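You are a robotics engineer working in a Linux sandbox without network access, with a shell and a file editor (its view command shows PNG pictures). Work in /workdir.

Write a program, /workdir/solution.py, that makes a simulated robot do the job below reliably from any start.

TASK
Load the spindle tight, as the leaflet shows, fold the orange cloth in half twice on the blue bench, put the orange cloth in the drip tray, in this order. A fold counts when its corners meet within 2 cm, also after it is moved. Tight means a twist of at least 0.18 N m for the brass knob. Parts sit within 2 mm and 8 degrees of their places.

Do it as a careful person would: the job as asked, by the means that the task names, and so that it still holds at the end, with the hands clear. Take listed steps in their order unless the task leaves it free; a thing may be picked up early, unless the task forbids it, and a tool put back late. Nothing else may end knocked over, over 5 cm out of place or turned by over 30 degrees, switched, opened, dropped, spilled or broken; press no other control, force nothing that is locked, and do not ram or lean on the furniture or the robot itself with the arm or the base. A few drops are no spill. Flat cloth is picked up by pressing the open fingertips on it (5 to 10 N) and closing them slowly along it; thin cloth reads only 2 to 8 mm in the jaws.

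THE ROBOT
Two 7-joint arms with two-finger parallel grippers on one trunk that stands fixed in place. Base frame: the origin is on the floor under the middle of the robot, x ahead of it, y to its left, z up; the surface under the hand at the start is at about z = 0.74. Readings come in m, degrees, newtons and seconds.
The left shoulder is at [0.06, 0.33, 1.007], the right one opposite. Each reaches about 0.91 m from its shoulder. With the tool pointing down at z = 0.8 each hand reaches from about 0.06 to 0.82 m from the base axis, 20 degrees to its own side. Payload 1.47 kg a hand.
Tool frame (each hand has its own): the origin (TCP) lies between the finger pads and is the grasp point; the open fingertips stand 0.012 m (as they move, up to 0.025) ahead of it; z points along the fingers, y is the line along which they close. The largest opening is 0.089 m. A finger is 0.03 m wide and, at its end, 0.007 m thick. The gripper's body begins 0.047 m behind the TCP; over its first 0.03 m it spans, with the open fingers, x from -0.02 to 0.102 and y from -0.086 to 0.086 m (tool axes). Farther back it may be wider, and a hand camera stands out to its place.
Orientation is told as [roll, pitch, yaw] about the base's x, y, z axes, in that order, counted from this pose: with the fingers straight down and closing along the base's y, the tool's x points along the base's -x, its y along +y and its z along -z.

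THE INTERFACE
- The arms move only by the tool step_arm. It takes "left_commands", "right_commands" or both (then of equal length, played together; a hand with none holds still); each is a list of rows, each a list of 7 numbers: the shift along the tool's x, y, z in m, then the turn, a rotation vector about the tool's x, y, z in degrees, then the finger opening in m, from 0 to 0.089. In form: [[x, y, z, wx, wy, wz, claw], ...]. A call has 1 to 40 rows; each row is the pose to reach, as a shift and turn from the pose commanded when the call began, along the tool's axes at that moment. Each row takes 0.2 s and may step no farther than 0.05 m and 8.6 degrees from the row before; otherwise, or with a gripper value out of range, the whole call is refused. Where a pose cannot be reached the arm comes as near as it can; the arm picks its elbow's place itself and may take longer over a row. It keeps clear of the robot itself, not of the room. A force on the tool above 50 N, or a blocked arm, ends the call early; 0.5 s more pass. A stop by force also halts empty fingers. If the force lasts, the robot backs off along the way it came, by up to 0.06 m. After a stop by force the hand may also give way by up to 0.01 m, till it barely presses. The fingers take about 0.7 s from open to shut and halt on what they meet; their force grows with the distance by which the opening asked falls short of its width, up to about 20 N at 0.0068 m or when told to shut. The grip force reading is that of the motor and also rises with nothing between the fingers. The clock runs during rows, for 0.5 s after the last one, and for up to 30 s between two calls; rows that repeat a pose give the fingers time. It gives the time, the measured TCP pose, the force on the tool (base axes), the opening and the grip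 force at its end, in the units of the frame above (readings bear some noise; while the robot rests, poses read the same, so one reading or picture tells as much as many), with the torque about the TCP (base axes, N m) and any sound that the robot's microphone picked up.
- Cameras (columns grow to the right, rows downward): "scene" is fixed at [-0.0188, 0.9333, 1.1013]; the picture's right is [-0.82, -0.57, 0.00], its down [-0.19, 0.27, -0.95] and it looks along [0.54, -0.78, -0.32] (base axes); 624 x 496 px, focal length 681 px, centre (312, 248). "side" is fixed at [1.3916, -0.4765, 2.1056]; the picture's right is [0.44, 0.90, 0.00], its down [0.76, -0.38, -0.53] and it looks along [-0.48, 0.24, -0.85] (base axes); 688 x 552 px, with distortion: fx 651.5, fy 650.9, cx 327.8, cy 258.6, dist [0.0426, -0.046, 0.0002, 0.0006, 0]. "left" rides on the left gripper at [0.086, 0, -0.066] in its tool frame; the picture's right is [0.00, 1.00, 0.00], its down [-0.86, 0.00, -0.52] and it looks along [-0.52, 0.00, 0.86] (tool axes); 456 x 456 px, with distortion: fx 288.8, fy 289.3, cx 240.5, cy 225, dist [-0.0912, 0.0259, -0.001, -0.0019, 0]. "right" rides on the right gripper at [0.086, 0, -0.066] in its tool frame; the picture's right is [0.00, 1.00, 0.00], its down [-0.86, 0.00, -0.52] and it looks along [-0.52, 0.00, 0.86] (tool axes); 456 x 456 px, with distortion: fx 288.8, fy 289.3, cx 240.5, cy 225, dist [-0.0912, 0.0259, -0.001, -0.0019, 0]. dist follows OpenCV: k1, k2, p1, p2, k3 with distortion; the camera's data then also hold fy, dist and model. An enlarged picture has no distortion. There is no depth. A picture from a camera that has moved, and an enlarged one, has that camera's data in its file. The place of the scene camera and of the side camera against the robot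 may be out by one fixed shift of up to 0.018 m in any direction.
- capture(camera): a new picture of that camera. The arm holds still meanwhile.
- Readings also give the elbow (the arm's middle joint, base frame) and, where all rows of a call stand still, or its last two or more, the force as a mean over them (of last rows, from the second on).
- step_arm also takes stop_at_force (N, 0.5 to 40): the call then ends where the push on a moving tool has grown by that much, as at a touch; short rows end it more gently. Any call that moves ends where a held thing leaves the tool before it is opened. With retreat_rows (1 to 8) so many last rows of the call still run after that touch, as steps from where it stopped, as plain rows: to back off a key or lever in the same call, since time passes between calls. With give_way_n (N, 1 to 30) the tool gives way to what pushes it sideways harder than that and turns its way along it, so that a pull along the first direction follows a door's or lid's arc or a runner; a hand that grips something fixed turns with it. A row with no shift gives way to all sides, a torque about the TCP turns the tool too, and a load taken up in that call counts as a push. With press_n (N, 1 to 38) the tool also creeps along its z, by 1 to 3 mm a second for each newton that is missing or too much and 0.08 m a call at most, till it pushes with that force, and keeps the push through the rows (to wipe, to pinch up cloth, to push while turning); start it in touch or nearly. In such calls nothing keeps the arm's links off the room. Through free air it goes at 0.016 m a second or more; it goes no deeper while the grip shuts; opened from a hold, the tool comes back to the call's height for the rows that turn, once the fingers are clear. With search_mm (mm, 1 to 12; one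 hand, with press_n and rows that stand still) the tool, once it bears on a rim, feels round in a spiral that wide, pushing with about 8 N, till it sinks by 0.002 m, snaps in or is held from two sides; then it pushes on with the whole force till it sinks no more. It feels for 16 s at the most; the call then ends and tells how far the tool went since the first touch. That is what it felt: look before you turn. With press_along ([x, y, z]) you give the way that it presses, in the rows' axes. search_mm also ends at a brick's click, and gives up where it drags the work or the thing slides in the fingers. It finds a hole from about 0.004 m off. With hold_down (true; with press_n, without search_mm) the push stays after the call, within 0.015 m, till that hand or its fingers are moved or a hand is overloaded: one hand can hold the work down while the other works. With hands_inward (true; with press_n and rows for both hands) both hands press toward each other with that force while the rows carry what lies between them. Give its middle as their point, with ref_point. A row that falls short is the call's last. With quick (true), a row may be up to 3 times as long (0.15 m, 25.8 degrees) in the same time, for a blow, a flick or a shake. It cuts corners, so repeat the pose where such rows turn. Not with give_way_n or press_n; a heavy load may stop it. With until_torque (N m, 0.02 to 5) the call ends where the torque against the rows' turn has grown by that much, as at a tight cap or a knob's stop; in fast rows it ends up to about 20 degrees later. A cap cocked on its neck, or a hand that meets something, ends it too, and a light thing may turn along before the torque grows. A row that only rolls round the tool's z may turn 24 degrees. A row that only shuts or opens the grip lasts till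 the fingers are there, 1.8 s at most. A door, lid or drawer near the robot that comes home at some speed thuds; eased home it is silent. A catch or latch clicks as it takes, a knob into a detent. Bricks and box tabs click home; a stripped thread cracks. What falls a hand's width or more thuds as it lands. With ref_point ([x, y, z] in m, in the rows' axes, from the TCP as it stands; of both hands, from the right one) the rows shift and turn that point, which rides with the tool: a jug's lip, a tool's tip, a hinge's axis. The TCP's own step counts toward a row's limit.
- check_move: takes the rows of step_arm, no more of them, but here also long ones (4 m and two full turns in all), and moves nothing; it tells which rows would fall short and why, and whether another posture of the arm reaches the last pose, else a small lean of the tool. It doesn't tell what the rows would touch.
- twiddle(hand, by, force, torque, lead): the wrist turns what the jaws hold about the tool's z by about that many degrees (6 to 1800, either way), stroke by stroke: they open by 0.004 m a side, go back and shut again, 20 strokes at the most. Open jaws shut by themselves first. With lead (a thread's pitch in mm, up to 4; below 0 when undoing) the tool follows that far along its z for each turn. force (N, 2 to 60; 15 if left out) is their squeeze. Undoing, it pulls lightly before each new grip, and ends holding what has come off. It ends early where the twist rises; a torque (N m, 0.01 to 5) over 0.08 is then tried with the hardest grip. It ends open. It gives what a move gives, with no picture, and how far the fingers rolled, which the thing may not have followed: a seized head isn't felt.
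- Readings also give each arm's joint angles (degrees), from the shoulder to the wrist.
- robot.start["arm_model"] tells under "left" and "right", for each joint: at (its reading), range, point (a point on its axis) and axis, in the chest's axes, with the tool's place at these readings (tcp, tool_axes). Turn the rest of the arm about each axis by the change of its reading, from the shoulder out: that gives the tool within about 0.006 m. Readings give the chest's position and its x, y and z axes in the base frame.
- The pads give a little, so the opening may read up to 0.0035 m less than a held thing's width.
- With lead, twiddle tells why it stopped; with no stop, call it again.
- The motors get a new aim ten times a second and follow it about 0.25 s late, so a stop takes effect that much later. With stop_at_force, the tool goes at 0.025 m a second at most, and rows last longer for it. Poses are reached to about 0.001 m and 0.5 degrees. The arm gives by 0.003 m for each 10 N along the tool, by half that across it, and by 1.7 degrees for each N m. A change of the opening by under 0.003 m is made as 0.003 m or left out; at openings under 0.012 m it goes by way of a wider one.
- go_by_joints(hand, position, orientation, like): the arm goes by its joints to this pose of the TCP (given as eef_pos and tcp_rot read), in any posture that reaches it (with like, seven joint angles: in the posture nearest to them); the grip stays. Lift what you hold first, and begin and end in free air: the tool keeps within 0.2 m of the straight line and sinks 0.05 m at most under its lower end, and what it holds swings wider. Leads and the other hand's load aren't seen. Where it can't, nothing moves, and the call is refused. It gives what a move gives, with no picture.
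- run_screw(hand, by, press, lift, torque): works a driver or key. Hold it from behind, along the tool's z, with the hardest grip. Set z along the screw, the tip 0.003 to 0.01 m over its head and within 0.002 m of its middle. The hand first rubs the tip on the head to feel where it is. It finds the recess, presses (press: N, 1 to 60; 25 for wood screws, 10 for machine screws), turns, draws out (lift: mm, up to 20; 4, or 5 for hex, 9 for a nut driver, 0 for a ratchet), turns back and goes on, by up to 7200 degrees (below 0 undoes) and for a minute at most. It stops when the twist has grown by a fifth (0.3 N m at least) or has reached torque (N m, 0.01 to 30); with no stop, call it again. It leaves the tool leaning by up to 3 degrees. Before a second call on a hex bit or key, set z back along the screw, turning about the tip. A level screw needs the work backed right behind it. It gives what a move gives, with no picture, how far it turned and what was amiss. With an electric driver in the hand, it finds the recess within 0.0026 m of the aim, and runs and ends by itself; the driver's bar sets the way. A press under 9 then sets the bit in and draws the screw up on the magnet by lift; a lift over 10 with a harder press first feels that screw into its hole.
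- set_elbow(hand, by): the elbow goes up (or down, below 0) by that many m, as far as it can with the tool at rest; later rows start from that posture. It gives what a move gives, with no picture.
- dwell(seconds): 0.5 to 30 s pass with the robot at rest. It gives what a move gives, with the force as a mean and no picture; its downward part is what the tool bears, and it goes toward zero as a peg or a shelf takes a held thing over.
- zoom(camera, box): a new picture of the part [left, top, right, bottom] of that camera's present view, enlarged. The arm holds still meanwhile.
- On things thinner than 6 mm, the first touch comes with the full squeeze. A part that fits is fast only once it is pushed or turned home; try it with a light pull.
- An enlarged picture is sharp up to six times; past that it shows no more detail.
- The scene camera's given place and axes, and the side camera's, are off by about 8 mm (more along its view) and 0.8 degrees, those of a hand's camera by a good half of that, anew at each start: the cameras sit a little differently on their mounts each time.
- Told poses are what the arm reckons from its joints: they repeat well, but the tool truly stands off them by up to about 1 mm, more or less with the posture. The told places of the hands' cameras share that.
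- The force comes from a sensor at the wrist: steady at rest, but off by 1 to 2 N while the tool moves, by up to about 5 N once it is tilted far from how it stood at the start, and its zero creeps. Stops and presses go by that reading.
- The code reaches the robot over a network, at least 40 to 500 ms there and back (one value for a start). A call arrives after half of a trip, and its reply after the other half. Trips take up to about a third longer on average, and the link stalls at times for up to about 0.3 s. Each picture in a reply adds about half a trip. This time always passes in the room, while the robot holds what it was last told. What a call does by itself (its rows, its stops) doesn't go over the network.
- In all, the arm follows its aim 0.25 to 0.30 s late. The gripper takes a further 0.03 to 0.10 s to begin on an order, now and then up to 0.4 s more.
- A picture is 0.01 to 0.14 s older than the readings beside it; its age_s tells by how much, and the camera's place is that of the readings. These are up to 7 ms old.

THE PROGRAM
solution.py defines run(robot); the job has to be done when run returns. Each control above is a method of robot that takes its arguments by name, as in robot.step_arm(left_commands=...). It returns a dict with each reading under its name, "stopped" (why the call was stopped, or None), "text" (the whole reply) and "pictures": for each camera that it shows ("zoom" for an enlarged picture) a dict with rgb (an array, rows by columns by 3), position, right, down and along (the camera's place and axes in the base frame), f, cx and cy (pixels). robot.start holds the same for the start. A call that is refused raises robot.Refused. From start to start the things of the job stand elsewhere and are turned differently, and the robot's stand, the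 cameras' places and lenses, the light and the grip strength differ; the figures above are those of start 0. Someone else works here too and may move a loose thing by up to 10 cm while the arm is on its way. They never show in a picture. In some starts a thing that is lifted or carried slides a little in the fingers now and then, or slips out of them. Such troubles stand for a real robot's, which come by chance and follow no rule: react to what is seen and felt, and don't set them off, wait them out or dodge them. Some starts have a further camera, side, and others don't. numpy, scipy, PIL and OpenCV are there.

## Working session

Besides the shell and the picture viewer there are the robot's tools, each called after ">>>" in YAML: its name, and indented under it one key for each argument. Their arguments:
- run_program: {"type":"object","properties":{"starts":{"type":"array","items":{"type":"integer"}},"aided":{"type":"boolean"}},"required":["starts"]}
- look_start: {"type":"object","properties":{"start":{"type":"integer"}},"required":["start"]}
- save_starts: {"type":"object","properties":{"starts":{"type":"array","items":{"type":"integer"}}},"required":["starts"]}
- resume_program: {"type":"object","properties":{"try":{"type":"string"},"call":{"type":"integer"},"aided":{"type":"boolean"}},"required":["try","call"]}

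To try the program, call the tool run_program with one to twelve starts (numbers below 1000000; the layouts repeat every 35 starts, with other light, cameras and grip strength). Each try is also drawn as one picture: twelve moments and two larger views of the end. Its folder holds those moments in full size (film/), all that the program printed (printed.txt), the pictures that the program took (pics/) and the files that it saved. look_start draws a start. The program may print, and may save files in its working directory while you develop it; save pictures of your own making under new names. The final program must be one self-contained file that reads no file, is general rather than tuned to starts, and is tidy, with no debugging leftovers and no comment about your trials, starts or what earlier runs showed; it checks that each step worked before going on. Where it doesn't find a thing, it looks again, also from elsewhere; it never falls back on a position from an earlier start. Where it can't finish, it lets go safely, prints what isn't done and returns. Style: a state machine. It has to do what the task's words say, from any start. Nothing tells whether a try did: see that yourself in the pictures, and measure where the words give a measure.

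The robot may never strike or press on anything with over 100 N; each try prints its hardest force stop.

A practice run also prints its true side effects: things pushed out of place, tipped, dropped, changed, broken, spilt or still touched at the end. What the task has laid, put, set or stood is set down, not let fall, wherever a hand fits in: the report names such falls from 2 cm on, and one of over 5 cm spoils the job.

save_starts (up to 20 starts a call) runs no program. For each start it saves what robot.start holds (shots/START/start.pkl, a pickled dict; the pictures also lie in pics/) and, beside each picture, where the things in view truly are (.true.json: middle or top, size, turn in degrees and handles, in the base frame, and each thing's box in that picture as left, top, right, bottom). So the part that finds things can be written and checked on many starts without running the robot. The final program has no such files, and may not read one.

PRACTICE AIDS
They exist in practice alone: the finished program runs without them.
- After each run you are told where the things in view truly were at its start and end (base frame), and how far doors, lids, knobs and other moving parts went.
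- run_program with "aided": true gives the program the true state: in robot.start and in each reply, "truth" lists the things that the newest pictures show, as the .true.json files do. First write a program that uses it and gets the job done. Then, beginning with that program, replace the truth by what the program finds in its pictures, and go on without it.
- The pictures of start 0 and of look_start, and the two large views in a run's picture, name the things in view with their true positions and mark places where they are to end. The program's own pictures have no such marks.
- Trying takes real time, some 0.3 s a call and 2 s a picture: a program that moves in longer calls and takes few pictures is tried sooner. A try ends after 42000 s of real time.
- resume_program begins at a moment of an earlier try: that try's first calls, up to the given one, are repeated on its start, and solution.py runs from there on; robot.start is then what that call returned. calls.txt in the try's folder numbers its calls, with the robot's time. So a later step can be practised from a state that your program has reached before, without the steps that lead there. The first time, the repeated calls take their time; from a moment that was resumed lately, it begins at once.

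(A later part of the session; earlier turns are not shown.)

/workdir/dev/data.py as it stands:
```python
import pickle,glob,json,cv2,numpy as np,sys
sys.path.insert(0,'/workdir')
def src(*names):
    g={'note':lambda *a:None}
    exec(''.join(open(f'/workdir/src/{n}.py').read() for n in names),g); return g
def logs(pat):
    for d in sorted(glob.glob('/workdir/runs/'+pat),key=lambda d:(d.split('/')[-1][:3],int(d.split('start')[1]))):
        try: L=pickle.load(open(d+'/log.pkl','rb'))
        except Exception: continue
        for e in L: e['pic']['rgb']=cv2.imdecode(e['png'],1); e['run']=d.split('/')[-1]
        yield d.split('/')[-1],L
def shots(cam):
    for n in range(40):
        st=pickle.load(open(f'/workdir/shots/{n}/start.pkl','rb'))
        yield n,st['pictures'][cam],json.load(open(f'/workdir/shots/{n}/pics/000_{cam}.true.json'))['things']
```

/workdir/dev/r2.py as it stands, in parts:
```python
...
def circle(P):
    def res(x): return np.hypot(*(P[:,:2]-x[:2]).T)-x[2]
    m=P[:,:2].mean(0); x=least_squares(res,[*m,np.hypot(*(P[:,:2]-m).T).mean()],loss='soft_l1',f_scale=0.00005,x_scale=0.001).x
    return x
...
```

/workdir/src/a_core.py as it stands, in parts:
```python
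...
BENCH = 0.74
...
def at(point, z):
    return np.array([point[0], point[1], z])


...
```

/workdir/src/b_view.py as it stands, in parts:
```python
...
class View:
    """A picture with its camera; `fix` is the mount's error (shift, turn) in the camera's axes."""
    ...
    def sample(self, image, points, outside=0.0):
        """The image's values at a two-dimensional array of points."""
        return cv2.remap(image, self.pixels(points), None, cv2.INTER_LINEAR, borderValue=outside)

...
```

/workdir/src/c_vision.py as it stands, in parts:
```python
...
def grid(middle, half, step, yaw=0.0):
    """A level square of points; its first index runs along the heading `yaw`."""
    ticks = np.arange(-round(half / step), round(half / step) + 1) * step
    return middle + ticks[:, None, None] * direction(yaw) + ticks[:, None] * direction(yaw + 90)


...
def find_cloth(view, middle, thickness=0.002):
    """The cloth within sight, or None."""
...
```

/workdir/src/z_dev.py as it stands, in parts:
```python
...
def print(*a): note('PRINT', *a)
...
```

```bash
cd /workdir && cat src/b_view.py src/c_vision.py
```

```text
# ---------------------------------------------------------------------------------------------
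# Pictures
# ---------------------------------------------------------------------------------------------

class View:
    """A picture with its camera; `fix` is the mount's error (shift, turn) in the camera's axes."""

    def __init__(self, picture, fix):
        self.picture = picture
        told = np.array([picture['right'], picture['down'], picture['along']], float).T
        self.centre = picture['position'] + told @ fix[:3]
        self.axes = told @ Rotation.from_rotvec(fix[3:]).as_matrix()
        self.focal = np.array([picture['f'], picture.get('fy', picture['f'])])
        self.middle = np.array([picture['cx'], picture['cy']])
        self.bend = np.array(picture.get('dist', np.zeros(5)), float)

    def pixels(self, points):
        local = (points - self.centre) @ self.axes
        x, y = np.moveaxis(np.clip(local[..., :2] / np.maximum(local[..., 2:], 1e-6), -3, 3), -1, 0)
        k1, k2, p1, p2, k3 = self.bend
        r2 = x * x + y * y
        radial = 1 + r2 * (k1 + r2 * (k2 + r2 * k3))
        bent = np.stack([x * radial + 2 * p1 * x * y + p2 * (r2 + 2 * x * x),
                         y * radial + 2 * p2 * x * y + p1 * (r2 + 2 * y * y)], -1)
        return (bent * self.focal + self.middle).astype(np.float32)

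    def sample(self, image, points, outside=0.0):
        """The image's values at a two-dimensional array of points."""
        return cv2.remap(image, self.pixels(points), None, cv2.INTER_LINEAR, borderValue=outside)

    def sight_line(self, point):
        return point + np.linspace(0, 1, 100)[:, None] * (self.centre - point)

    @cached_property
    def shade(self):
        return np.log(cv2.GaussianBlur(self.picture['rgb'].astype(np.float32), (0, 0), 0.7) + 8)

    @cached_property
    def tints(self):
        """Blueness, greenness and lightness, each counted from the bench's."""
        red, green, blue = np.moveaxis(self.shade, -1, 0)
        tints = np.dstack([blue - red, green - red, (red + green + blue) / 3])
        lit = tints[tints[..., 2] >= min(np.log(45), np.median(tints[..., 2]))]
        bench = np.median(lit[lit[:, 0] > np.percentile(lit[:, 0], 90) - 0.12], axis=0)
        return np.moveaxis(tints - np.maximum(bench, np.float32([0.17, 0.1, 0])), -1, 0)

    @cached_property
    def bench(self):
        blue, green, light = self.tints
        return np.clip((blue + 0.22) / 0.12, 0, 1) * (light > -0.7) * (green < 0.15 + blue / 2)

    @cached_property
    def cloth(self):
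        blue, green, light = self.tints
        size = int(self.focal[0] * 0.006 / (self.centre[2] - BENCH)) * 2 + 1
        orange = ((blue < -0.7) & (green < -0.42) & (light > -1.0)).astype(np.float32)
        return cv2.morphologyEx(orange, cv2.MORPH_OPEN, np.ones((size, size), np.uint8))

    @cached_property
    def brass(self):
        blue, green, _ = self.tints
        return ((blue < -0.55) & (green > -0.42)).astype(np.float32)

    @cached_property
    def clutter(self):
        """Whatever is neither bench nor cloth."""
        return 1 - np.maximum(self.bench, cv2.dilate(self.cloth, np.ones((3, 3), np.uint8)))


class Eyes:
    """The hand cameras."""

    def __init__(self, arms):
        self.arms = arms
        self.fix = {hand: np.zeros(6) for hand in (LEFT, RIGHT)}

    def look(self, hand):
        return View(self.arms.call('capture', camera=hand)['pictures'][hand], self.fix[hand])

    def close_up(self, hand, point, size):
        """An enlarged picture of what lies within `size` of the point."""
        lens, axes = self.arms.robot.start['pictures'][hand], self.arms.axes(hand)
        sin, cos = np.sin(np.radians(CAMERA_TILT)), np.cos(np.radians(CAMERA_TILT))
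        local = np.array([[0, 1, 0], [-cos, 0, -sin], [-sin, 0, cos]]) @ (
            axes.T @ (point - self.arms.point(hand)) - CAMERA_PLACE)
        middle = local[:2] / local[2] * lens['f'] + [lens['cx'], lens['cy']]
        half = min(lens['f'] * size / local[2], 220)
        middle = np.clip(middle, half, np.array(lens['rgb'].shape[1::-1]) - half)
        box = [int(round(value)) for value in (*(middle - half), *(middle + half))]
        return View(self.arms.call('zoom', camera=hand, box=box)['pictures']['zoom'], self.fix[hand])

    def calibrate(self, hand, sightings):
        """Fits the mount's error to (view, point) sightings of one point; returns that point."""
        def misfit(guess):
            terms = [guess[:3] / 0.008, guess[3:6] / 0.008]
            for view, point in sightings:
                fixed = View(view.picture, guess[:6])
                ray = fixed.axes @ view.axes.T @ (point - view.centre)
                seen = fixed.centre + ray * (point[2] - fixed.centre[2]) / ray[2]
                terms.append((seen[:2] - guess[6:]) / 0.0004)
            return np.concatenate(terms)

        fit = least_squares(misfit, np.r_[self.fix[hand], sightings[-1][1][:2]], x_scale=0.001)
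        note('calibration misfit', np.abs(fit.fun).max())
        if np.abs(fit.fun).max() > 4:
            raise Trouble('the sightings do not agree')
        self.fix[hand] = fit.x[:6]
        return at(fit.x[6:], BENCH)


# ---------------------------------------------------------------------------------------------
# Finding round things
# ---------------------------------------------------------------------------------------------

def grid(middle, half, step, yaw=0.0):
    """A level square of points; its first index runs along the heading `yaw`."""
    ticks = np.arange(-round(half / step), round(half / step) + 1) * step
    return middle + ticks[:, None, None] * direction(yaw) + ticks[:, None] * direction(yaw + 90)


def band(inner, outer):
    """Weights that average over a ring of so many cells, and each cell's bearing from its middle."""
    ticks = np.arange(-int(outer + 1), int(outer + 1) + 1)
    cells = np.add.outer(ticks, 1j * ticks)
    weights = np.clip(np.minimum(np.abs(cells) - inner, outer - np.abs(cells)) + 0.5, 0, 1)
    return weights / weights.sum(), np.angle(cells)


def peak(score):
    return np.unravel_index(score.argmax(), score.shape)


def footprints(view, kind, points, step):
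    """How well a standing thing of this kind at each point would fill its outline, and no more."""
    solid = np.minimum(*(view.sample(view.clutter, points + UP * share * kind.height, 0.5)
                         for share in (0.4, 1.0)))
    radius, gap = kind.radius / step, 0.001 / step
    whole, rim, round_it = (cv2.filter2D(solid, -1, band(inner, outer)[0]) for inner, outer in (
        (-1, radius - gap), (radius - 4 * gap, radius - gap), (radius + 1.5 * gap, radius + 4.5 * gap)))
    return np.minimum(whole, rim) - round_it


def trace_ring(view, centre, radius, reach=0.001):
    """The points of the sharpest edge near a level circle."""
    rays = np.array([direction(angle) for angle in range(0, 360, 5)])
    offsets = np.linspace(-reach, reach, 33)
    colours = np.exp(view.sample(view.shade, centre + rays[:, None] * (radius + offsets)[:, None]))
    steep = np.linalg.norm(np.gradient(colours, axis=1), axis=2)
    best = steep.max(1)
    weights = np.maximum(steep - 0.6 * best[:, None], 1e-9)
    edge = centre + rays * (radius + weights @ offsets / weights.sum(1))[:, None]
    return edge[best >= 0.3 * np.median(best)]


def find_rings(view, radii, centre, reach):
    """The middle of level concentric edges within `reach` of `centre`, and how clear they are."""
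    step = 0.0003 + 0.005 * radii[-1]
    points = grid(centre, radii[-1] + reach + 4 * step, step)
    along, across = np.gradient(cv2.GaussianBlur(view.sample(view.shade, points), (0, 0), 1), axis=(0, 1))
    edges = ((along + 1j * across) ** 2).mean(-1)       # squared, so either polarity counts
    edges /= np.abs(edges) + 0.02 ** 2
    score = 0
    for radius in radii:
        weights, bearing = band(radius / step - 1, radius / step + 1)
        score += (cv2.filter2D(edges.real, -1, weights * np.cos(2 * bearing))
                  + cv2.filter2D(edges.imag, -1, weights * np.sin(2 * bearing))) / len(radii)
    score[np.linalg.norm(points - centre, axis=2) > reach] = 0
    centre = points[peak(score)]
    edge = [trace_ring(view, centre, radius)[:, :2] for radius in radii]
    fit = least_squares(lambda x: np.concatenate([np.hypot(*(ring - x[:2]).T) - radius * x[2]
                                                  for ring, radius in zip(edge, radii)]),
                        [*centre[:2], 1.0], loss='soft_l1', f_scale=1e-4, x_scale=[1e-3, 1e-3, 0.1])
    return at(fit.x, centre[2]), score.max()


def find_standing(view, kind, guess, reach=0.012):
    """The thing of this kind that stands on one of its ends near `guess`, or None."""
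    def is_brass(centre):
        return view.sample(view.brass, grid(centre, 0.008, 0.0005)).mean() > 0.2

    top = at(guess, BENCH + kind.height)
    if kind is KNOB:
        neck, score = find_rings(view, (SPACER.rings[0], KNOB_NECK_RADIUS), top, reach + 0.005)
        if score > SPACER.clarity:
            return Thing(kind, neck, -UP) if is_brass(neck) else None
    centre, score = find_rings(view, kind.rings, top, reach)
    if score > kind.clarity and (kind in (DISC, KNOB) or not is_brass(centre)):
        return Thing(kind, centre)
    return None


def silhouette(view, thing, points, step):
    """The cells of the grid `points` that a lying thing hides."""
    kind, turn = thing.kind, np.linspace(0, 2 * np.pi, 32)[:, None]
    rim = np.cos(turn) * np.cross(UP, thing.axis) + np.sin(turn) * UP
    neck = KNOB_NECK_HEIGHT if kind is KNOB else 0.0
    mask = np.zeros(points.shape[:2], np.uint8)
    for radius, ends in ((kind.radius, (neck, kind.height)), (KNOB_NECK_RADIUS, (0.0, neck))):
        rays = np.vstack([thing.centre + thing.axis * (end - kind.height / 2) + radius * rim
                          for end in ends]) - view.centre
        cast = view.centre + rays * (points[0, 0, 2] - view.centre[2]) / rays[:, 2:]
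        cells = np.round((cast - points[0, 0])[:, 1::-1] / step * 16).astype(np.int32)
        cv2.fillConvexPoly(mask, cv2.convexHull(cells), 1, shift=4)
    return mask


def find_lying(view, kinds, guess, reach=0.012, axis=None):
    """The thing of one of these kinds that lies near `guess`, roughly along `axis` if given, or None."""
    step, fits = 0.0004, []
    for kind in kinds:
        middle = at(guess, BENCH + kind.radius)
        points = grid(middle, 1.7 * kind.radius + 0.004, step)
        clutter = view.sample(view.clutter, grid(middle, 1.7 * kind.radius + 0.004 + reach, step), 0.5)
        yaws = range(0, 360 if kind is KNOB else 180, 5)
        for yaw in yaws if axis is None else heading(axis) + np.arange(-30, 31, 5):
            mask = silhouette(view, Thing(kind, guess, direction(yaw)), points, step)
            inner, outer = mask - cv2.erode(mask, None, iterations=4), cv2.dilate(mask, None, iterations=4) - mask
            weights = (mask / mask.sum() + inner / inner.sum()) / 2 - outer / outer.sum()
            score = cv2.matchTemplate(clutter, weights.astype(np.float32), cv2.TM_CCORR)
            shift = (np.array(peak(score)) - (len(score) - 1) / 2) * step
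            fits.append((score.max(), Thing(kind, guess + at(shift, 0), direction(yaw))))
    score, thing = max(fits, key=lambda fit: fit[0])
    return thing if score > 0.6 else None


def identify(view, guess):
    """The thing that a close-up shows near `guess`, or None."""
    points, fits = grid(guess, 0.055, 0.0006), []
    for kind in KINDS:
        score = footprints(view, kind, points, 0.0006)
        score[np.linalg.norm(points - guess, axis=2) > 0.012] = 0
        fits.append((score.max(), kind, points[peak(score)]))
    for score, kind, place in sorted(fits, key=lambda fit: -fit[0]):
        thing = find_standing(view, kind, place, 0.005) if score > 0.35 else None
        if thing:
            return thing
    return find_lying(view, set(STACK), guess)


def way_from_cloth(view, thing):
    """The level way out from cloth that lies beside a thing or over it, or None."""
    reach = thing.kind.radius + 0.018
    points = grid(thing.centre, reach, 0.002)
    offsets = (thing.centre - points)[view.sample(view.cloth, points) > 0.5]
    offsets = offsets[np.linalg.norm(offsets, axis=1) < reach]
    return direction(heading(offsets.mean(0))) if len(offsets) > 10 else None


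def find_spots(view, middle, half):
    """The places within `half` of `middle` where something round seems to be, the clearest first."""
    points, spots = grid(middle, half, 0.002), []
    scores = np.array([footprints(view, kind, points, 0.002) for kind in KINDS])
    while scores.max() > 0.48:
        which, *cell = peak(scores)
        spots.append(points[tuple(cell)])
        for score, kind in zip(scores, KINDS):
            score[np.linalg.norm(points - spots[-1], axis=2) < KINDS[which].radius + 0.8 * kind.radius] = 0
    return spots


# ---------------------------------------------------------------------------------------------
# Finding the leaflet, the cloth and the tray
# ---------------------------------------------------------------------------------------------

class Leaflet(NamedTuple):
    """The middle of the leaflet's front edge on the bench, and the level way that it leans."""
    place: np.ndarray
    yaw: float

    def distance(self, points):
        side, depth, height = np.array([direction(self.yaw + 90), direction(self.yaw), UP]) @ (
            points - self.place).T
        lean = np.radians(LEAFLET_LEAN)
        return np.max([height * np.sin(lean) - depth * np.cos(lean), depth - LEAFLET_DEPTH,
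                       np.abs(side) - LEAFLET_WIDTH / 2, height - LEAFLET_HEIGHT], axis=0).min()


def best_turned(score_of, middle, half, step, yaws):
    """The score, place and yaw of the highest peak of `score_of` over turned grids."""
    fits = []
    for yaw in yaws:
        points = grid(middle, half, step, yaw)
        score = score_of(points)
        fits.append((score.max(), points[peak(score)], yaw))
    return max(fits, key=lambda fit: fit[0])


def find_leaflet(view, middle):
    """Looks for a long straight edge with the bench before it and white paper behind it."""
    paper, step = view.clutter * (view.tints[2] > -0.1), 0.003

    def score_of(points):
        edge = np.roll(view.sample(paper, points), -1, 0) * np.roll(view.sample(view.bench, points), 1, 0)
        return cv2.blur(edge, (round(LEAFLET_WIDTH / step), 1), borderType=cv2.BORDER_CONSTANT)

    score, place, yaw = best_turned(score_of, middle, 0.36, step, np.arange(-40.0, 41.0))
    return Leaflet(place, yaw) if score > 0.35 else None


def find_tray(view, middle):
    """Looks for a square of the tray's size with bench all round it; returns its middle and yaw."""
    step = 0.003
    inner, gap, outer = (2 * round((TRAY_SIDE + more) / step / 2) + 1 for more in (-0.004, 0.008, 0.04))

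    def score_of(points):
        bench = view.sample(view.bench, points)
        round_it = (cv2.boxFilter(bench, -1, (outer, outer), normalize=False)
                    - cv2.boxFilter(bench, -1, (gap, gap), normalize=False)) / (outer ** 2 - gap ** 2)
        return cv2.blur(view.sample(1 - view.bench, points), (inner, inner)) ** 3 * round_it

    score, place, yaw = best_turned(score_of, at(middle, BENCH + TRAY_HEIGHT), 0.33, step,
                                    np.arange(-45.0, 45.0, 1.5))
    return (at(place, BENCH), yaw) if score > 0.65 else None


class Cloth(NamedTuple):
    """The rectangle that the cloth covers; `yaw` is the heading of its length, roughly ahead."""
    middle: np.ndarray
    yaw: float
    length: float
    width: float

    @property
    def ahead(self):
        return direction(self.yaw)

    @property
    def left(self):
        return direction(self.yaw + 90)

    def measures(self, length, width):
        """Whether it covers these shares of its side."""
        excess = np.array([self.length - length * CLOTH_SIDE, self.width - width * CLOTH_SIDE])
        return -0.02 < excess.min() and excess.max() < 0.025


def find_cloth(view, middle, thickness=0.002):
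    """The cloth within sight, or None."""
    step = 0.0015
    points = grid(at(middle, BENCH + thickness), 0.42, step)
    mask = (view.sample(view.cloth, points) > 0.5).astype(np.uint8)
    outlines = cv2.findContours(mask, cv2.RETR_EXTERNAL, cv2.CHAIN_APPROX_NONE)[0]
    outline = max(outlines, key=cv2.contourArea, default=None)
    if outline is None or cv2.contourArea(outline) * step ** 2 < 0.004:
        return None
    edge = points[outline[:, 0, 1], outline[:, 0, 0]]
    yaw = (45 - cv2.minAreaRect(outline)[2]) % 90 - 45
    axes = np.array([direction(yaw), direction(yaw + 90), UP])
    low, high = np.percentile(edge @ axes.T, [8, 92], axis=0)
    return Cloth(at((low + high) / 2 @ axes, BENCH), yaw, *(high - low + step)[:2])


def cloth_has_moved(before, now, margin):
    """Whether the cloth's edges differ by more than `margin` between two views."""
    step = 0.003
    points = grid(at(now.centre, BENCH + 0.002), 0.21, step)
    block = np.ones((2 * round(margin / step) + 1,) * 2, np.uint8)
    changed = sum((cv2.erode(before.sample(was, points), block) * now.sample(has, points)).sum()
                  for was, has in ((before.bench, now.cloth), (before.cloth, now.bench)))
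    note('changed cm2', changed * step ** 2 * 1e4) if changed > 10 else None
    return changed * step ** 2 > 0.001
```

```bash
cd /workdir && cat src/z_dev.py src/s_pinch.py; cat dev/t1.py dev/t13.py dev/t14.py; cat l2 lc mk2 bld
```

```text
import pickle, traceback, builtins
np.set_printoptions(precision=4, suppress=True, linewidth=200)
LOG = open('dbg.txt', 'w'); TRACE = open('trace.txt', 'w'); PICS = []; STATE = {}
NAMES = {'dipping spindle': DISC, 'white spacer': SPACER, 'large stator': LARGE, 'medium stator': MEDIUM, 'small stator': SMALL, 'brass knob': KNOB}
def note(*a): builtins.print(*[round(float(x), 4) if isinstance(x, (float, np.floating)) else x for x in a], file=LOG, flush=True)
def print(*a): note('PRINT', *a)
def mm(x): return np.round(np.asarray(x, float) * 1000, 1).tolist()
def tag(view, name, **k):
    view.picture['log'].update(tag=name, **k); T = view.picture.get('truth') or []
    if name == 'cloth' and k['cloth']:
        c = Cloth(*k['cloth']); s = f'cloth {np.round(c.middle[:2], 3)} yaw {c.yaw:.0f} size {mm([c.length, c.width])}'
        for t in T:
            if t['name'] == 'orange cloth':
                C = (np.array(t['own_corners']) - c.middle) @ np.array([c.ahead, c.left]).T; D = np.linalg.norm(np.array(t['own_corners'])[:, None] - np.array(t['own_corners']), axis=2)
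                s += f' own {np.round(C * 1000).astype(int).tolist()} near {np.sort(D, 1)[:, 1].max() * 1000:.0f} far {D.max() * 1000:.0f}'
        note(s)
    if k.get('tray'):
        for t in T:
            if t['name'] == 'drip tray' and 'centre' in t: note('tray', np.round(k['tray'][0][:2], 3), k['tray'][1], 'err', mm((k['tray'][0] - t['centre'])[:2]), round((k['tray'][1] - t['yaw'] + 45) % 90 - 45))
class Spy:
    def __init__(s, robot): s.r = robot; s.start = robot.start; s.Refused = robot.Refused; s.n = 0; s.last = robot.start
    def __getattr__(s, name):
        def call(**k):
            try: r = getattr(s.r, name)(**k)
            except s.Refused as e: note('REFUSED', name, str(e)[:300]); raise
            s.n += 1
            if 'left_eef_pos' in r:
                s.last = r
                for h in ('left', 'right'):
                    if h + '_commands' in k or k.get('hand') == h: builtins.print(s.n, r['time_s'], name, h[0], len(k.get(h + '_commands', [])), {a: b for a, b in k.items() if a in ('press_n', 'stop_at_force', 'search_mm')} or '', r[h + '_eef_pos'], r[h + '_tcp_rot'], r[h + '_wrist_force'], r[h + '_gripper_width'], r[h + '_grip_force'], [round(x) for x in r[h + '_joint angles']], (r['stopped'] or '')[:40], file=TRACE, flush=True)
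            if r.get('stopped') and 'as much as was asked' not in r['stopped'] and name != 'twiddle': note('  !', s.n, r['stopped'][:120])
            if name == 'twiddle': note('  twiddle', k['by'], k['torque'], r.get('fingers rolled'), (r['stopped'] or '')[-28:], round(r['left_joint angles'][6]))
            for x in r['text'].split('\n'):
                if x.startswith('sound') or 'heard' in x or 'microphone' in x: note('  sound', s.n, x[:100])
            if 'search_mm' in k: note('  search', s.n, [x for x in r['text'].split('\n') if not x.startswith(('left_', 'right_', 'time_s', 'chest')) and 'joints allow' not in x])
            if name in ('capture', 'zoom'):
                p = r['pictures'][k['camera'] if name == 'capture' else 'zoom']; p['truth'] = r.get('truth')
                e = dict(n=s.n, cam=k['camera'], kind_of=name, box=k.get('box'), state=STATE.get('state'), fix=STATE['job'].eyes.fix[k['camera']].copy() if k['camera'] in (LEFT, RIGHT) else None, pic={a: b for a, b in p.items() if a not in ('rgb', 'truth')}, png=cv2.imencode('.png', p['rgb'])[1], truth=r.get('truth'),
                         read={a: b for a, b in s.last.items() if a.startswith(('left', 'right'))}); PICS.append(e); p['log'] = e
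            return r
        return call
def nearest(T, kind, place): return min((t for t in T or [] if NAMES.get(t['name']) is kind), key=lambda t: np.linalg.norm((t['centre'] - place)[:2]), default=None)
def traced(f):
    def g(self):
        STATE['state'] = f.__name__; note(f'[{self.arms.robot.n}]', f.__name__, self.arms.reply['time_s']); r = f(self)
        if f.__name__ == 'calibrate': x = self.eyes.fix[LEFT]; note('fix', mm(x[:3]), np.round(np.degrees(x[3:]), 2))
        if f.__name__ == 'survey':
            T = [t for v in self.views for t in v.picture['truth'] or []]; E = [(th, nearest(T, th.kind, th.place)) for th in self.loose + [self.spindle]]
            note('seen', len(self.views), 'views', len(self.loose), 'missing', [k.name for k in self.missing()], 'maxerr', max([round(1000 * np.linalg.norm((th.place - t['centre'])[:2])) for th, t in E if t] + [0]), [(th.kind.name, np.round(th.place[:2], 3), np.round(th.axis, 2), t and t['tilt']) for th, t in E if not th.stands or t and 10 < t['tilt'] < 170] or '')
        return r
    g.__name__ = f.__name__; return g
for _n in ('wake recover give_up survey calibrate fetch put_down feel_stack thread hold_base start_knob screw_down inspect_cloth fold_once fold_again stow inspect_tray spread').split():
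    if hasattr(Job, _n): setattr(Job, _n, traced(getattr(Job, _n)))
_spot, _identify, _slide = Job.spot, identify, Job.slide_down_shaft
def spot(self, thing, reach=0.012):
    guess = thing.place.copy(); n = len(PICS)
    try: return _spot(self, thing, reach)
    finally:
        e = PICS[-1]; e.update(tag='locate', kind=thing.kind.name, guess=guess, found=thing.place.copy(), axis=thing.axis); t = nearest(e['truth'], thing.kind, guess)
        if t and self.calibrated:
            err = (thing.place - t['centre'])[:2]; STATE.setdefault('errs', []).append(np.linalg.norm(err))
            if np.linalg.norm(err) > 0.002: note('  spot err', e['n'], thing.kind.name, mm(err))
        if self.held and e['truth']:
            t = min((t for t in e['truth'] if NAMES.get(t['name']) is self.held.kind and t['centre'][2] > 0.85), key=lambda t: np.linalg.norm(t['centre'] - self.foot()), default=None)
            if t:
                err = np.array(t['centre']) - UP * self.held.kind.height / 2 - self.foot()
                if np.linalg.norm(err) > 0.0025 or t['tilt'] > 2: note('  held err', mm(err), t['tilt'])
Job.spot = spot
def identify(view, guess):
    r = _identify(view, guess); view.picture['log'].update(tag='identify', guess=guess, kind=r and r.kind.name); return r
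def slide(self):
    _slide(self); STATE.setdefault('seats', []).append(self.foot()[2] - self.stack_top)
Job.slide_down_shaft = slide
def run(robot):
    spy = Spy(robot); job = STATE['job'] = Job(spy)
    try: (START(job) if 'START' in globals() else job.run())
    except Exception:
        note('\n'.join(x for x in traceback.format_exc().split('\n') if x.strip(' ~^'))[-400:])
    note('seats', mm(STATE.get('seats', [])), 'spot errs', mm(np.percentile(STATE.get('errs', [0]), [50, 100])), 'time', job.arms.reply['time_s'], 'pics', len(PICS))
    pickle.dump(PICS, open('log.pkl', 'wb'))
def true_strip(job):
    r = job.arms.call('capture', camera='scene'); T = [t for t in r['truth'] if t['name'] == 'orange cloth']
    if not T: T = [t for t in job.eyes.look(RIGHT).picture['truth'] if t['name'] == 'orange cloth']
    return np.array(T[0]['own_corners'])
def START(job):
    arms = job.arms; job.wake(); job.tight = True; job.loaded = 7; G = globals()
    C = np.array([t for t in arms.robot.start['truth'] if t['name'] == 'orange cloth'][0]['own_corners'])
    yaw = (heading(C[2] + C[3] - C[0] - C[1]) + 45) % 90 - 45
    job.cloth = Cloth(at(C.mean(0), BENCH), yaw, 0.298, 0.294); k0 = int(round(abs(C.mean(0)[0]) * 4000))
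    G['cloth_has_moved'] = lambda *a: False; look = job.eyes.look; job.eyes.look = lambda h: None; job.views = [None]
    job.fold_once(); job.eyes.look = look
    G['FAR'], G['PRESS'] = [(0.005, 9), (0.010, 9), (0.016, 9), (0.010, 6)][k0 % 4]; note('SET', FAR, PRESS)
    for k in range(3):
        job.eyes.look = look; C = true_strip(job); job.eyes.look = lambda h: None
        a, b = C[np.argsort(C[:, 1])[[0, 1]]].mean(0), C[np.argsort(C[:, 1])[[2, 3]]].mean(0); yaw = heading(b - a) - 90
        job.cloth = Cloth(at(C.mean(0), BENCH) - direction(yaw) * 0.070, yaw, 0.15, 0.299)
        try: job.fold_again(); break
        except Trouble as t: note(t); job.free_hands()
    job.eyes.look = look; job.folds = 2
    if job.inspect_cloth().__name__ == 'stow': job.stow(); job.inspect_tray()
import sys,time; sys.path.insert(0,'/workdir/dev')
from data import *
g=src('a_core','b_view','c_vision'); globals().update(g)
np.set_printoptions(precision=1,suppress=True,linewidth=220)
NAMES = {'dipping spindle': DISC, 'white spacer': SPACER, 'large stator': LARGE, 'medium stator': MEDIUM, 'small stator': SMALL, 'brass knob': KNOB}
K={k.name:k for k in KINDS}
if __name__=='__main__':
  for name,L in logs(sys.argv[1]):
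    for e in L:
        v=View(e['pic'],np.zeros(6)); t0=time.time()
        if e['state']=='survey' and e['kind_of']=='capture':
            lf=find_leaflet(v,np.array([.68,.23,BENCH])); T=[t for t in e['truth'] if t['name']=='leaflet']; t1=time.time()
            s=''
            if lf and T: n=direction(T[0]['yaw']+90); d=lf.place-(at(T[0]['centre'],BENCH)-n*0.0965); s=f"leaf err {d@n*1000:.0f} {d@np.cross(UP,n)*1000:.0f} yaw {(lf.yaw-T[0]['yaw']-90+180)%360-180:.0f}"
            elif lf: s='leaf?'
            sp=find_spots(v,np.array([.5,.2,BENCH]),0.4); T=[t for t in e['truth'] if t['name'] in NAMES]
            d=np.array([[np.linalg.norm((p-t['centre'])[:2]) for t in T] for p in sp])
            print(name,e['n'],s,len(sp),'maxerr',round(d.min(0)[d.min(0)<0.02].max()*1000),'missed',[(t['name'],t['centre'][:2]) for t,x in zip(T,d.min(0)) if x>0.02],'extra',[tuple(np.round(p[:2],2).tolist()) for p,x in zip(sp,d.min(1)) if x>0.02],round(t1-t0,1),round(time.time()-t1,1))
from t1 import *
import re
for pat in sys.argv[1:]:
  for name,L in logs(pat):
    n0=[int(re.match(r'\[(\d+)\]',l).group(1)) for l in open(f'/workdir/runs/{name}/dbg.txt') if 'fold_again' in l and l[0]=='[']
    if not n0: continue
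    I=[e for e in L if e['n']<=n0[0] and any(t['name']=='orange cloth' for t in e['truth'])][-1]; C=np.array([t for t in I['truth'] if t['name']=='orange cloth'][0]['own_corners'])
    tr=[l for l in open(f'/workdir/runs/{name}/trace.txt') if int(l.split()[0])>n0[0] and 'press_n' in l][:4]
    if len(tr)<4: continue
    left=unit(at(C[0]+C[3]-C[1]-C[2],0)); A=np.array([direction(heading(left)-90),left]); out=''
    for l in tr[2:]:
        p=np.array(eval(re.search(r'\[[^\]]*\]',l).group())); w=float(re.search(r'\] ([0-9.]+) [0-9.]+ \[',l).group(1)); out+=f' {l.split()[3]} {A@(p-C.mean(0))*1000} z{p[2]*1000-740:.1f} w{w*1000:.1f}'
    print(name,out,'layers',((C[2]+C[3]-C[0]-C[1])@A[0]*500).round(1))
from t1 import *
import re
for pat in sys.argv[1:]:
  for name,L in logs(pat):
    D=open(f'/workdir/runs/{name}/dbg.txt').read().split('\n'); n0=[int(re.match(r'\[(\d+)\]',l).group(1)) for l in D if 'fold_once' in l and l[0]=='[']
    if not n0: continue
    tr=lambda e:[t for t in e['truth'] or [] if t['name']=='orange cloth']
    I=[e for e in L if e['n']<=n0[0] and tr(e)]
    if not I: continue
    C=np.array(tr(I[-1])[0]['own_corners']); J=[e for e in L if e['n']>n0[0]+12 and tr(e)]
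    if not J: continue
    C2=np.array(tr(J[0])[0]['own_corners'])
    P=[l for l in open(f'/workdir/runs/{name}/trace.txt') if int(l.split()[0])>n0[0] and 'press_n' in l][:4]
    out=''
    for l,(a,b) in zip(P[2:],((0,3),(1,2))):
        p=np.array(eval(re.search(r'\[[^\]]*\]',l).group())); w=float(re.search(r'\] ([0-9.]+) [0-9.]+ \[',l).group(1)); u=unit(at(C[b]-C[a],0)); d=p-(C[a]+C[b])/2
        out+=f' {l.split()[3]} {d@u*1000:.1f},{abs(d@np.cross(UP,u))*1000:.0f} w{w*1000:.1f} len{np.linalg.norm(C[a]-C[b])*1000:.0f} gap{(C2[b]-C2[a])@u*1000:.0f}'
    print(name[1:].replace('start',''),out)
#!/bin/bash
cd /workdir; ./lg $1 "twiddle|seen . views . missing \[\] maxerr [0-9]\$|it sank|misfit [01]\.|far 41|fix |knob top -?0.000|tray \[|sound|held thing left the tool; the|spindle is loaded tight and${2:+|$2}" | sed 's/^ *//; s/the left tool went since the first touch: //; s/\[\([0-9]*\)\][a-z_]* /\1 /; s/, /,/g' | cut -c1-130
#!/bin/bash
# lc RUN: cloth summary
for d in /workdir/runs/$1_*; do echo "${d##*start}: $(grep -v '^\[\|^seats\|^tray\|^plan\|^  File\|^    ' $d/dbg.txt | sed 's/own.*near/near/; s/cloth \[[^]]*\] //; s/pinch //; s/PRINT The spindle is loaded.*/OK/; s/0\.00/./g; s/size //; s/stopped in row.*held thing.*/LEFT/' | tr '\n' ';' | cut -c1-${2:-300})"; done
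#!/bin/bash
# mk2 START events...: runs the mock and prints the log compactly
cd /workdir; python3 dev/mock.py "$@" | tail -1; awk '/^\[/{printf "%s ",substr($2,1,7);next}/twiddle|pinch/{next}{print substr($0,1,220)}' /tmp/mock/dbg.txt
#!/bin/bash
# bld file...: joins src files into solution.py
cd /workdir; f=""; for a in "$@"; do f="$f src/$a.py"; done; cat $f > solution.py; python3 -m py_compile solution.py
```

```bash
cd /workdir && python3 dev/t14.py '03[6-9]*' '040*' 2>&1 | head -40; cat dev/data.py; cat show.py
```

```text
36_0  l 4.6,15 w3.6 len295 gap0 r 1.2,16 w3.6 len297 gap-1
36_3  l 5.6,13 w2.4 len295 gap2 r -0.7,16 w2.4 len298 gap1
36_4  l 4.9,15 w2.3 len294 gap-0 r 0.4,15 w2.3 len298 gap1
36_5  l 7.1,14 w2.3 len294 gap0 r 1.3,16 w2.3 len298 gap2
36_6  l 6.9,14 w3.6 len295 gap1 r 0.3,16 w2.7 len297 gap1
36_13  l 5.0,13 w2.6 len295 gap1 r -0.1,18 w2.6 len298 gap-1
39_3  l 5.8,14 w2.4 len295 gap1 r 0.2,15 w2.4 len298 gap2
39_13  l 6.5,12 w2.3 len295 gap1 r -0.0,18 w2.3 len298 gap2
39_21  l 6.3,16 w2.4 len295 gap1 r 1.2,16 w2.9 len298 gap0
40_0  l 7.7,15 w2.4 len295 gap-30 r 1.0,16 w2.4 len297 gap3
40_16  l 3.2,13 w2.5 len291 gap2 r 3.9,17 w2.5 len298 gap2
40_21  l 7.5,16 w2.9 len295 gap0 r 0.6,15 w2.4 len298 gap-3
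40_27  l 5.9,14 w2.4 len294 gap2 r 0.7,16 w2.4 len298 gap1
40_30  l 5.2,15 w2.9 len295 gap2 r 1.9,16 w2.4 len297 gap4
import pickle,glob,json,cv2,numpy as np,sys
sys.path.insert(0,'/workdir')
def src(*names):
    g={'note':lambda *a:None}
    exec(''.join(open(f'/workdir/src/{n}.py').read() for n in names),g); return g
def logs(pat):
    for d in sorted(glob.glob('/workdir/runs/'+pat),key=lambda d:(d.split('/')[-1][:3],int(d.split('start')[1]))):
        try: L=pickle.load(open(d+'/log.pkl','rb'))
        except Exception: continue
        for e in L: e['pic']['rgb']=cv2.imdecode(e['png'],1); e['run']=d.split('/')[-1]
        yield d.split('/')[-1],L
def shots(cam):
    for n in range(40):
        st=pickle.load(open(f'/workdir/shots/{n}/start.pkl','rb'))
        yield n,st['pictures'][cam],json.load(open(f'/workdir/shots/{n}/pics/000_{cam}.true.json'))['things']
import sys,pickle,cv2,numpy as np,glob
def load(d): return pickle.load(open(d+'/log.pkl','rb'))
def img(e): return cv2.imdecode(e['png'],1)[...,::-1].copy()
def mont(ims,cols,S,name='v.png'):
    ims=[cv2.resize(i,(S,int(S*i.shape[0]/i.shape[1])),interpolation=cv2.INTER_AREA) for i in ims]; H=max(i.shape[0] for i in ims)
    ims=[np.vstack([i,np.zeros((H-i.shape[0],S,3),np.uint8)]) for i in ims]
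    while len(ims)%cols: ims.append(ims[0]*0)
    cv2.imwrite(name,np.vstack([np.hstack(ims[i:i+cols]) for i in range(0,len(ims),cols)]))
if __name__=='__main__':
    ims=[]
    for d in sorted(glob.glob('runs/'+sys.argv[1])):
        L=load(d)
        for e in eval(sys.argv[2]):
            i=img(e); cv2.putText(i,f"{d.split('start')[1]}:{e['n']}",(4,26),0,0.9,(0,255,255),2); ims.append(i)
    mont(ims,int(sys.argv[3]),int(sys.argv[4]))
```

```bash
cd /workdir && cat dev/mock.py
```

```text
"""Crude stand-in for the robot, only to exercise the program's logic: python3 dev/mock.py START [event...]"""
import sys,os,pickle,json,numpy as np,cv2
from scipy.spatial.transform import Rotation as Ro
os.makedirs('/tmp/mock',exist_ok=True); os.chdir('/tmp/mock')
G={'__name__':'solution'}; exec(compile(open('/workdir/solution.py').read(),'/workdir/solution.py','exec'),G)
UP=np.array([0,0,1.]); B=0.74; D=G['direction']; reach=G['finger_reach']
NAMES={'dipping spindle':'DISC','white spacer':'SPACER','large stator':'LARGE','medium stator':'MEDIUM','small stator':'SMALL','brass knob':'KNOB'}
class P:
    def __init__(s,name,c): s.name=name; s.k=G[NAMES[name]]; s.c=np.array([c[0],c[1],B+s.k.height/2]); s.a=UP.copy(); s.on=False
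    def low(s): return s.c[2]-abs(s.a[2])*s.k.height/2-np.sqrt(max(0,1-s.a[2]**2))*s.k.radius
class Mock:
    class Refused(Exception): pass
    def __init__(s,n,events):
        s.start=pickle.load(open(f'/workdir/shots/{n}/start.pkl','rb')); s.ev=events; s.t=0; s.grasps=0; s.tw=0; s.press=0
        T={}
        for cam in ('side','scene','right','left'):
            f=f'/workdir/shots/{n}/pics/000_{cam}.true.json'
            if os.path.exists(f):
                for t in json.load(open(f))['things']:
                    if 'centre' in t: T[(t['name'],tuple(t['centre']))]=t
        T=list(T.values()); s.parts=[P(t['name'],t['centre']) for t in T if t['name'] in NAMES]; s.sp=[p for p in s.parts if p.name=='dipping spindle'][0]
        g=lambda n,d: ([t for t in T if t['name']==n] or [d])[0]
        t=g('leaflet',dict(centre=[.85,.25,0],yaw=-90)); s.ln=D(t['yaw']+90); s.le=np.r_[t['centre'][:2],B]-s.ln*0.0965
        t=g('drip tray',dict(centre=[.5,-.45,0],yaw=-80)); s.tray=(np.r_[t['centre'][:2],B+.02],t['yaw'])
        s.cloth=[np.r_[g('orange cloth',0)['centre'][:2],B+.002],4.,.297,.286]; s.pinched=False
        s.p={h:np.array(s.start[h+'_eef_pos']) for h in ('left','right')}; s.A={h:G['tool_axes'](*s.start[h+'_tcp_rot']) for h in s.p}; s.w={h:.0888 for h in s.p}; s.held=None; s.f={h:0 for h in s.p}; s.engaged=False
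    def reply(s,stopped=None,**k):
        s.t+=1; r=dict(stopped=stopped,text='',time_s=s.t,pictures={},**k)
        for h in s.p: r.update({h+'_eef_pos':s.p[h].round(4).tolist(),h+'_tcp_rot':Ro.from_matrix(s.A[h]@np.diag([-1.,1,-1])).as_euler('xyz',degrees=True).round(1).tolist(),h+'_gripper_width':s.w[h],h+'_wrist_force':[0,0,s.f[h]],h+'_wrist_torque':[0,0,0],h+'_grip_force':0,h+'_joint angles':[0]*6+[(G['heading'](s.A[h][:,1])-90-G['heading'](s.p[h]-[.06,.33 if h=='left' else -.33,0]))%360-180]})
        return r
    def event(s,name):
        for e in s.ev:
            if e.startswith(f'{name}{s.grasps}'): s.ev.remove(e); return e
    def support(s,c,me=None):
        if np.linalg.norm((c-s.sp.c)[:2])<0.006: return max(p.c[2]+p.k.height/2 for p in s.parts if p is not me and (p.on or p is s.sp))
        return B
    def drop(s):
        p=s.held; s.held=None; z=s.support(p.c,p); p.on=z>B
        if p.on: p.c[:2]=s.sp.c[:2]
        p.a=UP*np.sign(p.a[2]) if abs(p.a[2])>0.7 else G['unit'](p.a*[1,1,0]); p.c[2]+=z-p.low()
    def put(s,h,p,A):
        s.p[h],s.A[h]=p,A
        if h=='left' and s.held: s.held.c=p+A@s.rel[0]; s.held.a=A@s.rel[1]
    def step_arm(s,stop_at_force=None,press_n=None,hold_down=None,**k):
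        C={h:k[h+'_commands'] for h in s.p if h+'_commands' in k}; base={h:(s.p[h].copy(),s.A[h].copy()) for h in C}
        for h in C:
            R=np.array([[0]*7]+C[h]); assert 1<=len(C[h])<=40
            if np.linalg.norm(np.diff(R[:,:3],axis=0),axis=1).max()>0.05 or max(np.degrees((Ro.from_rotvec(a,degrees=True).inv()*Ro.from_rotvec(b,degrees=True)).magnitude()) for a,b in zip(R[:-1,3:6],R[1:,3:6]))>8.6 or not 0<=R[:,6].min()<=R[:,6].max()<=0.089: raise s.Refused('row too long')
        for i in range(len(C[h])):
            for h in C:
                row=np.array(C[h][i]); p=base[h][0]+base[h][1]@row[:3]; A=base[h][1]@Ro.from_rotvec(row[3:6],degrees=True).as_matrix(); old=s.p[h]; s.f[h]=20 if hold_down else 0
                if s.engaged and h=='left' and s.held and p[2]>old[2]: s.f[h]=-5; p=old
                s.put(h,p,A); w=row[6]; tip=p+A[:,2]*reach(s.w[h])
                if h=='left' and s.held:
                    q=s.held
                    if w>s.w[h]+0.002: s.drop(); s.engaged=False; s.w[h]=w; continue
                    e=q.low()>B+0.05 and s.event('slip') or q.low()<0.83 and s.support(q.c,q)>B and s.event('shaft')
                    if e:
                        if 'lie' in e: q.a=D(40); q.c+=[0.02,0.03,0]
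                        if 'flip' in e: q.a=-UP
                        if 'leaf' in e: q.a=np.cross(UP,s.ln); q.c=s.le-s.ln*0.58*q.k.radius-q.a*0.1
                        s.drop(); s.w[h]=w; return s.reply('the held thing left the tool')
                    z=s.support(q.c,q); z=0.8485 if q.name=='brass knob' and z>B else z
                    if q.low()<z-1e-6 and stop_at_force: s.put(h,p+UP*(z-q.low()),A); s.engaged=z==0.8485; return s.reply('as much as was asked')
                    continue
                if stop_at_force and p[2]<old[2]:
                    z=B+0.008+0.0135 if h=='right' else s.support(tip) if s.w[h]<0.01 else B
                    if tip[2]<z: s.put(h,p+UP*(z-tip[2]),A); return s.reply('as much as was asked')
                for q in s.parts if h=='left' else []:
                    l=A.T@(q.c-tip)
                    if q is not s.sp and abs(l[1])<0.01 and abs(l[0])<0.016:
                        if -0.05>l[2] or l[2]>0.002:
                            if 0<l[2]<0.05 and not q.on and s.event('move'): q.c+=[-0.03,0.04,0]
                            continue
                        size=q.k.height if abs(A[:,1]@q.a)>0.8 else 2*q.k.radius
                        if w<size and l[2]>-0.017: s.held=q; q.on=False; q.c-=A[:,1]*l[1]; s.rel=(A.T@(q.c-p),A.T@q.a); w=size; s.grasps+=1
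                if press_n and w<0.004 and tip[2]<B+0.03: w=0.0045; s.pinched=True
                if s.pinched and w<0.004: w=0.0045
                if s.pinched and w>0.015 and not press_n:
                    s.pinched=False; c=s.cloth
                    if c[2]>0.2: c[2]/=2; c[0][0]=0.46
                    elif c[3]>0.2: c[3]/=2; c[0][1]+=0.04
                    else: s.cloth=[s.tray[0]-UP*0.008,s.tray[1],c[2],c[3]]
                s.w[h]=w
        return s.reply()
    def go_by_joints(s,hand,position,orientation,like): s.put(hand,np.array(position),G['tool_axes'](*orientation)); return s.reply()
    def twiddle(s,**k): s.tw+=1; return s.reply('the twist at the wrist rose to the torque asked for' if s.tw>1 else None)
    def dwell(s,**k): return s.reply()
    def picture(s,h,f,cx,cy):
        sin,cos=np.sin(np.radians(31.1)),np.cos(np.radians(31.1)); M=s.A[h]@np.array([[0,1,0],[-cos,0,-sin],[-sin,0,cos]]).T
        pic=dict(position=s.p[h]+s.A[h]@[.086,0,-.066],right=M[:,0],down=M[:,1],along=M[:,2],f=f,cx=cx,cy=cy); v=G['View'](pic,np.array([.003,-.002,.006,.005,-.004,.003]))
        im=np.full((456,456,3),110,np.uint8)
        def poly(X,col):
            X=np.vstack([np.linspace(a,b,12 if len(X)<9 else 1) for a,b in zip(X,np.roll(X,1,0))]); X=X[(X-v.centre)@v.axes[:,2]>0.02]
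            if len(X)>2: cv2.fillConvexPoly(im,cv2.convexHull(np.round(v.pixels(X)*16).astype(np.int32)),col,cv2.LINE_AA,4)
        def rect(c,yaw,a,b): return np.array([c+D(yaw)*i*a/2+D(yaw+90)*j*b/2 for i,j in ((1,1),(1,-1),(-1,-1),(-1,1))])
        def circ(c,a,r): u=G['unit'](np.cross(a,[.3,.5,.8])); t=np.linspace(0,2*np.pi,48)[:,None]; return c+r*(np.cos(t)*u+np.sin(t)*np.cross(a,u))
        for x in np.arange(.25,.95,.1):
            for y in np.arange(-.65,.55,.1): poly(rect(np.array([x,y,B]),0,.104,.104),(125,160,185))
        poly(rect(s.tray[0],s.tray[1],.225,.225),(190,190,190)); poly(rect(*s.cloth),(235,135,60))
        l=np.cross(UP,s.ln)*.21; up=s.ln*.153+UP*.265; poly(np.array([s.le+l,s.le-l,s.le-l+up,s.le+l+up]),(225,222,215))
        for q in sorted(s.parts,key=lambda q:q.c[2]):
            k=q.k; e=q.a*k.height/2; side,top={'w':((200,200,195),(240,240,235)),'d':((90,90,95),(200,200,200)),'b':((150,120,30),(235,200,80))}.get(q.name[0],((35,40,45),(70,66,62)))
            up=np.sign((v.centre-q.c)@q.a); lo=q.c-e+q.a*0.009*(q.name[0]=='b'); poly(np.vstack([circ(lo,q.a,k.radius),circ(q.c+e,q.a,k.radius)]),side)
            if q.name[0]=='b' and (up<0 or not q.a[2]): poly(np.vstack([circ(lo,q.a,.0085),circ(q.c-e,q.a,.0085)]),(120,100,30))
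            rings=((0.0121,),(.0042,.0085))[int(up<0)] if q.name[0]=='b' else k.rings if q.name[0] in 'wd' else (*k.rings,k.radius)
            for r in rings[::-1]: poly(circ(q.c+e*up,q.a,r),(30,30,30) if r<0.005 else top if r==rings[-1] else (210,210,210))
        poly(np.vstack([circ(np.r_[s.sp.c[:2],max(.7480,min(.85,s.support(s.sp.c)))],UP,.004),circ(np.r_[s.sp.c[:2],.85],UP,.004)]),(150,150,150))
        pic['rgb']=np.clip(im+np.random.normal(0,2,im.shape),0,255).astype(np.uint8); return pic
    def truth(s): return [dict(name=p.name,centre=p.c.copy(),tilt=round(np.degrees(np.arccos(np.clip(p.a[2],-1,1))))) for p in s.parts]
    def capture(s,camera): r=s.reply(truth=s.truth()); r['pictures'][camera]=s.picture(camera,288.8,240.5,225); return r
    def zoom(s,camera,box):
        assert 0<=box[0]<box[2]<=456 and 0<=box[1]<box[3]<=456,box
        z=456/(box[2]-box[0]); r=s.reply(truth=s.truth()); r['pictures']['zoom']=s.picture(camera,288.8*z,(240.5-box[0])*z,(225-box[1])*z); return r
m=Mock(int(sys.argv[1]),sys.argv[2:]); G['run'](m)
print('stack',[p.name for p in sorted(m.parts,key=lambda p:p.c[2]) if p.on],'unused events',m.ev)
```

```bash
cd /workdir && cat > dev/t15.py <<'E'
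from t1 import *
ims=[]
for name,L in logs('040*'):
    for e in [e for e in L if e.get('tag')=='cloth'][:1]:
        v=View(e['pic'],e['fix']); c=find_cloth(v,np.array([.48,-.07,BENCH])); C=np.array([t for t in e['truth'] if t['name']=='orange cloth'][0]['own_corners'])
        P=grid(at(c.middle,BENCH+.002),0.19,0.001,c.yaw); im=v.sample(e['pic']['rgb'],P)[...,::-1].copy()
        for p in C:
            d=p-c.middle; cv2.circle(im,(int(190+d@c.left*1000),int(190+d@c.ahead*1000)),3,(255,0,0),1)
        cv2.rectangle(im,(int(190-c.width*500),int(190-c.length*500)),(int(190+c.width*500),int(190+c.length*500)),(0,0,255),1)
        ims.append(im[::-1,::-1]); print(name,((C-c.middle)@np.array([c.ahead,c.left]).T*1000).round().tolist())
cv2.imwrite('/workdir/v.png',np.hstack(ims[:3]))
E
python3 dev/t15.py
```

```text
040_start0 [[-153.0, 142.0], [-148.0, -146.0], [150.0, -142.0], [142.0, 143.0]]
040_start16 [[-148.0, 144.0], [-151.0, -143.0], [146.0, -148.0], [144.0, 141.0]]
040_start21 [[-152.0, 143.0], [-149.0, -145.0], [149.0, -143.0], [142.0, 141.0]]
040_start27 [[-152.0, 142.0], [-148.0, -146.0], [150.0, -142.0], [142.0, 141.0]]
040_start30 [[-152.0, 144.0], [-149.0, -146.0], [148.0, -143.0], [143.0, 141.0]]
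```

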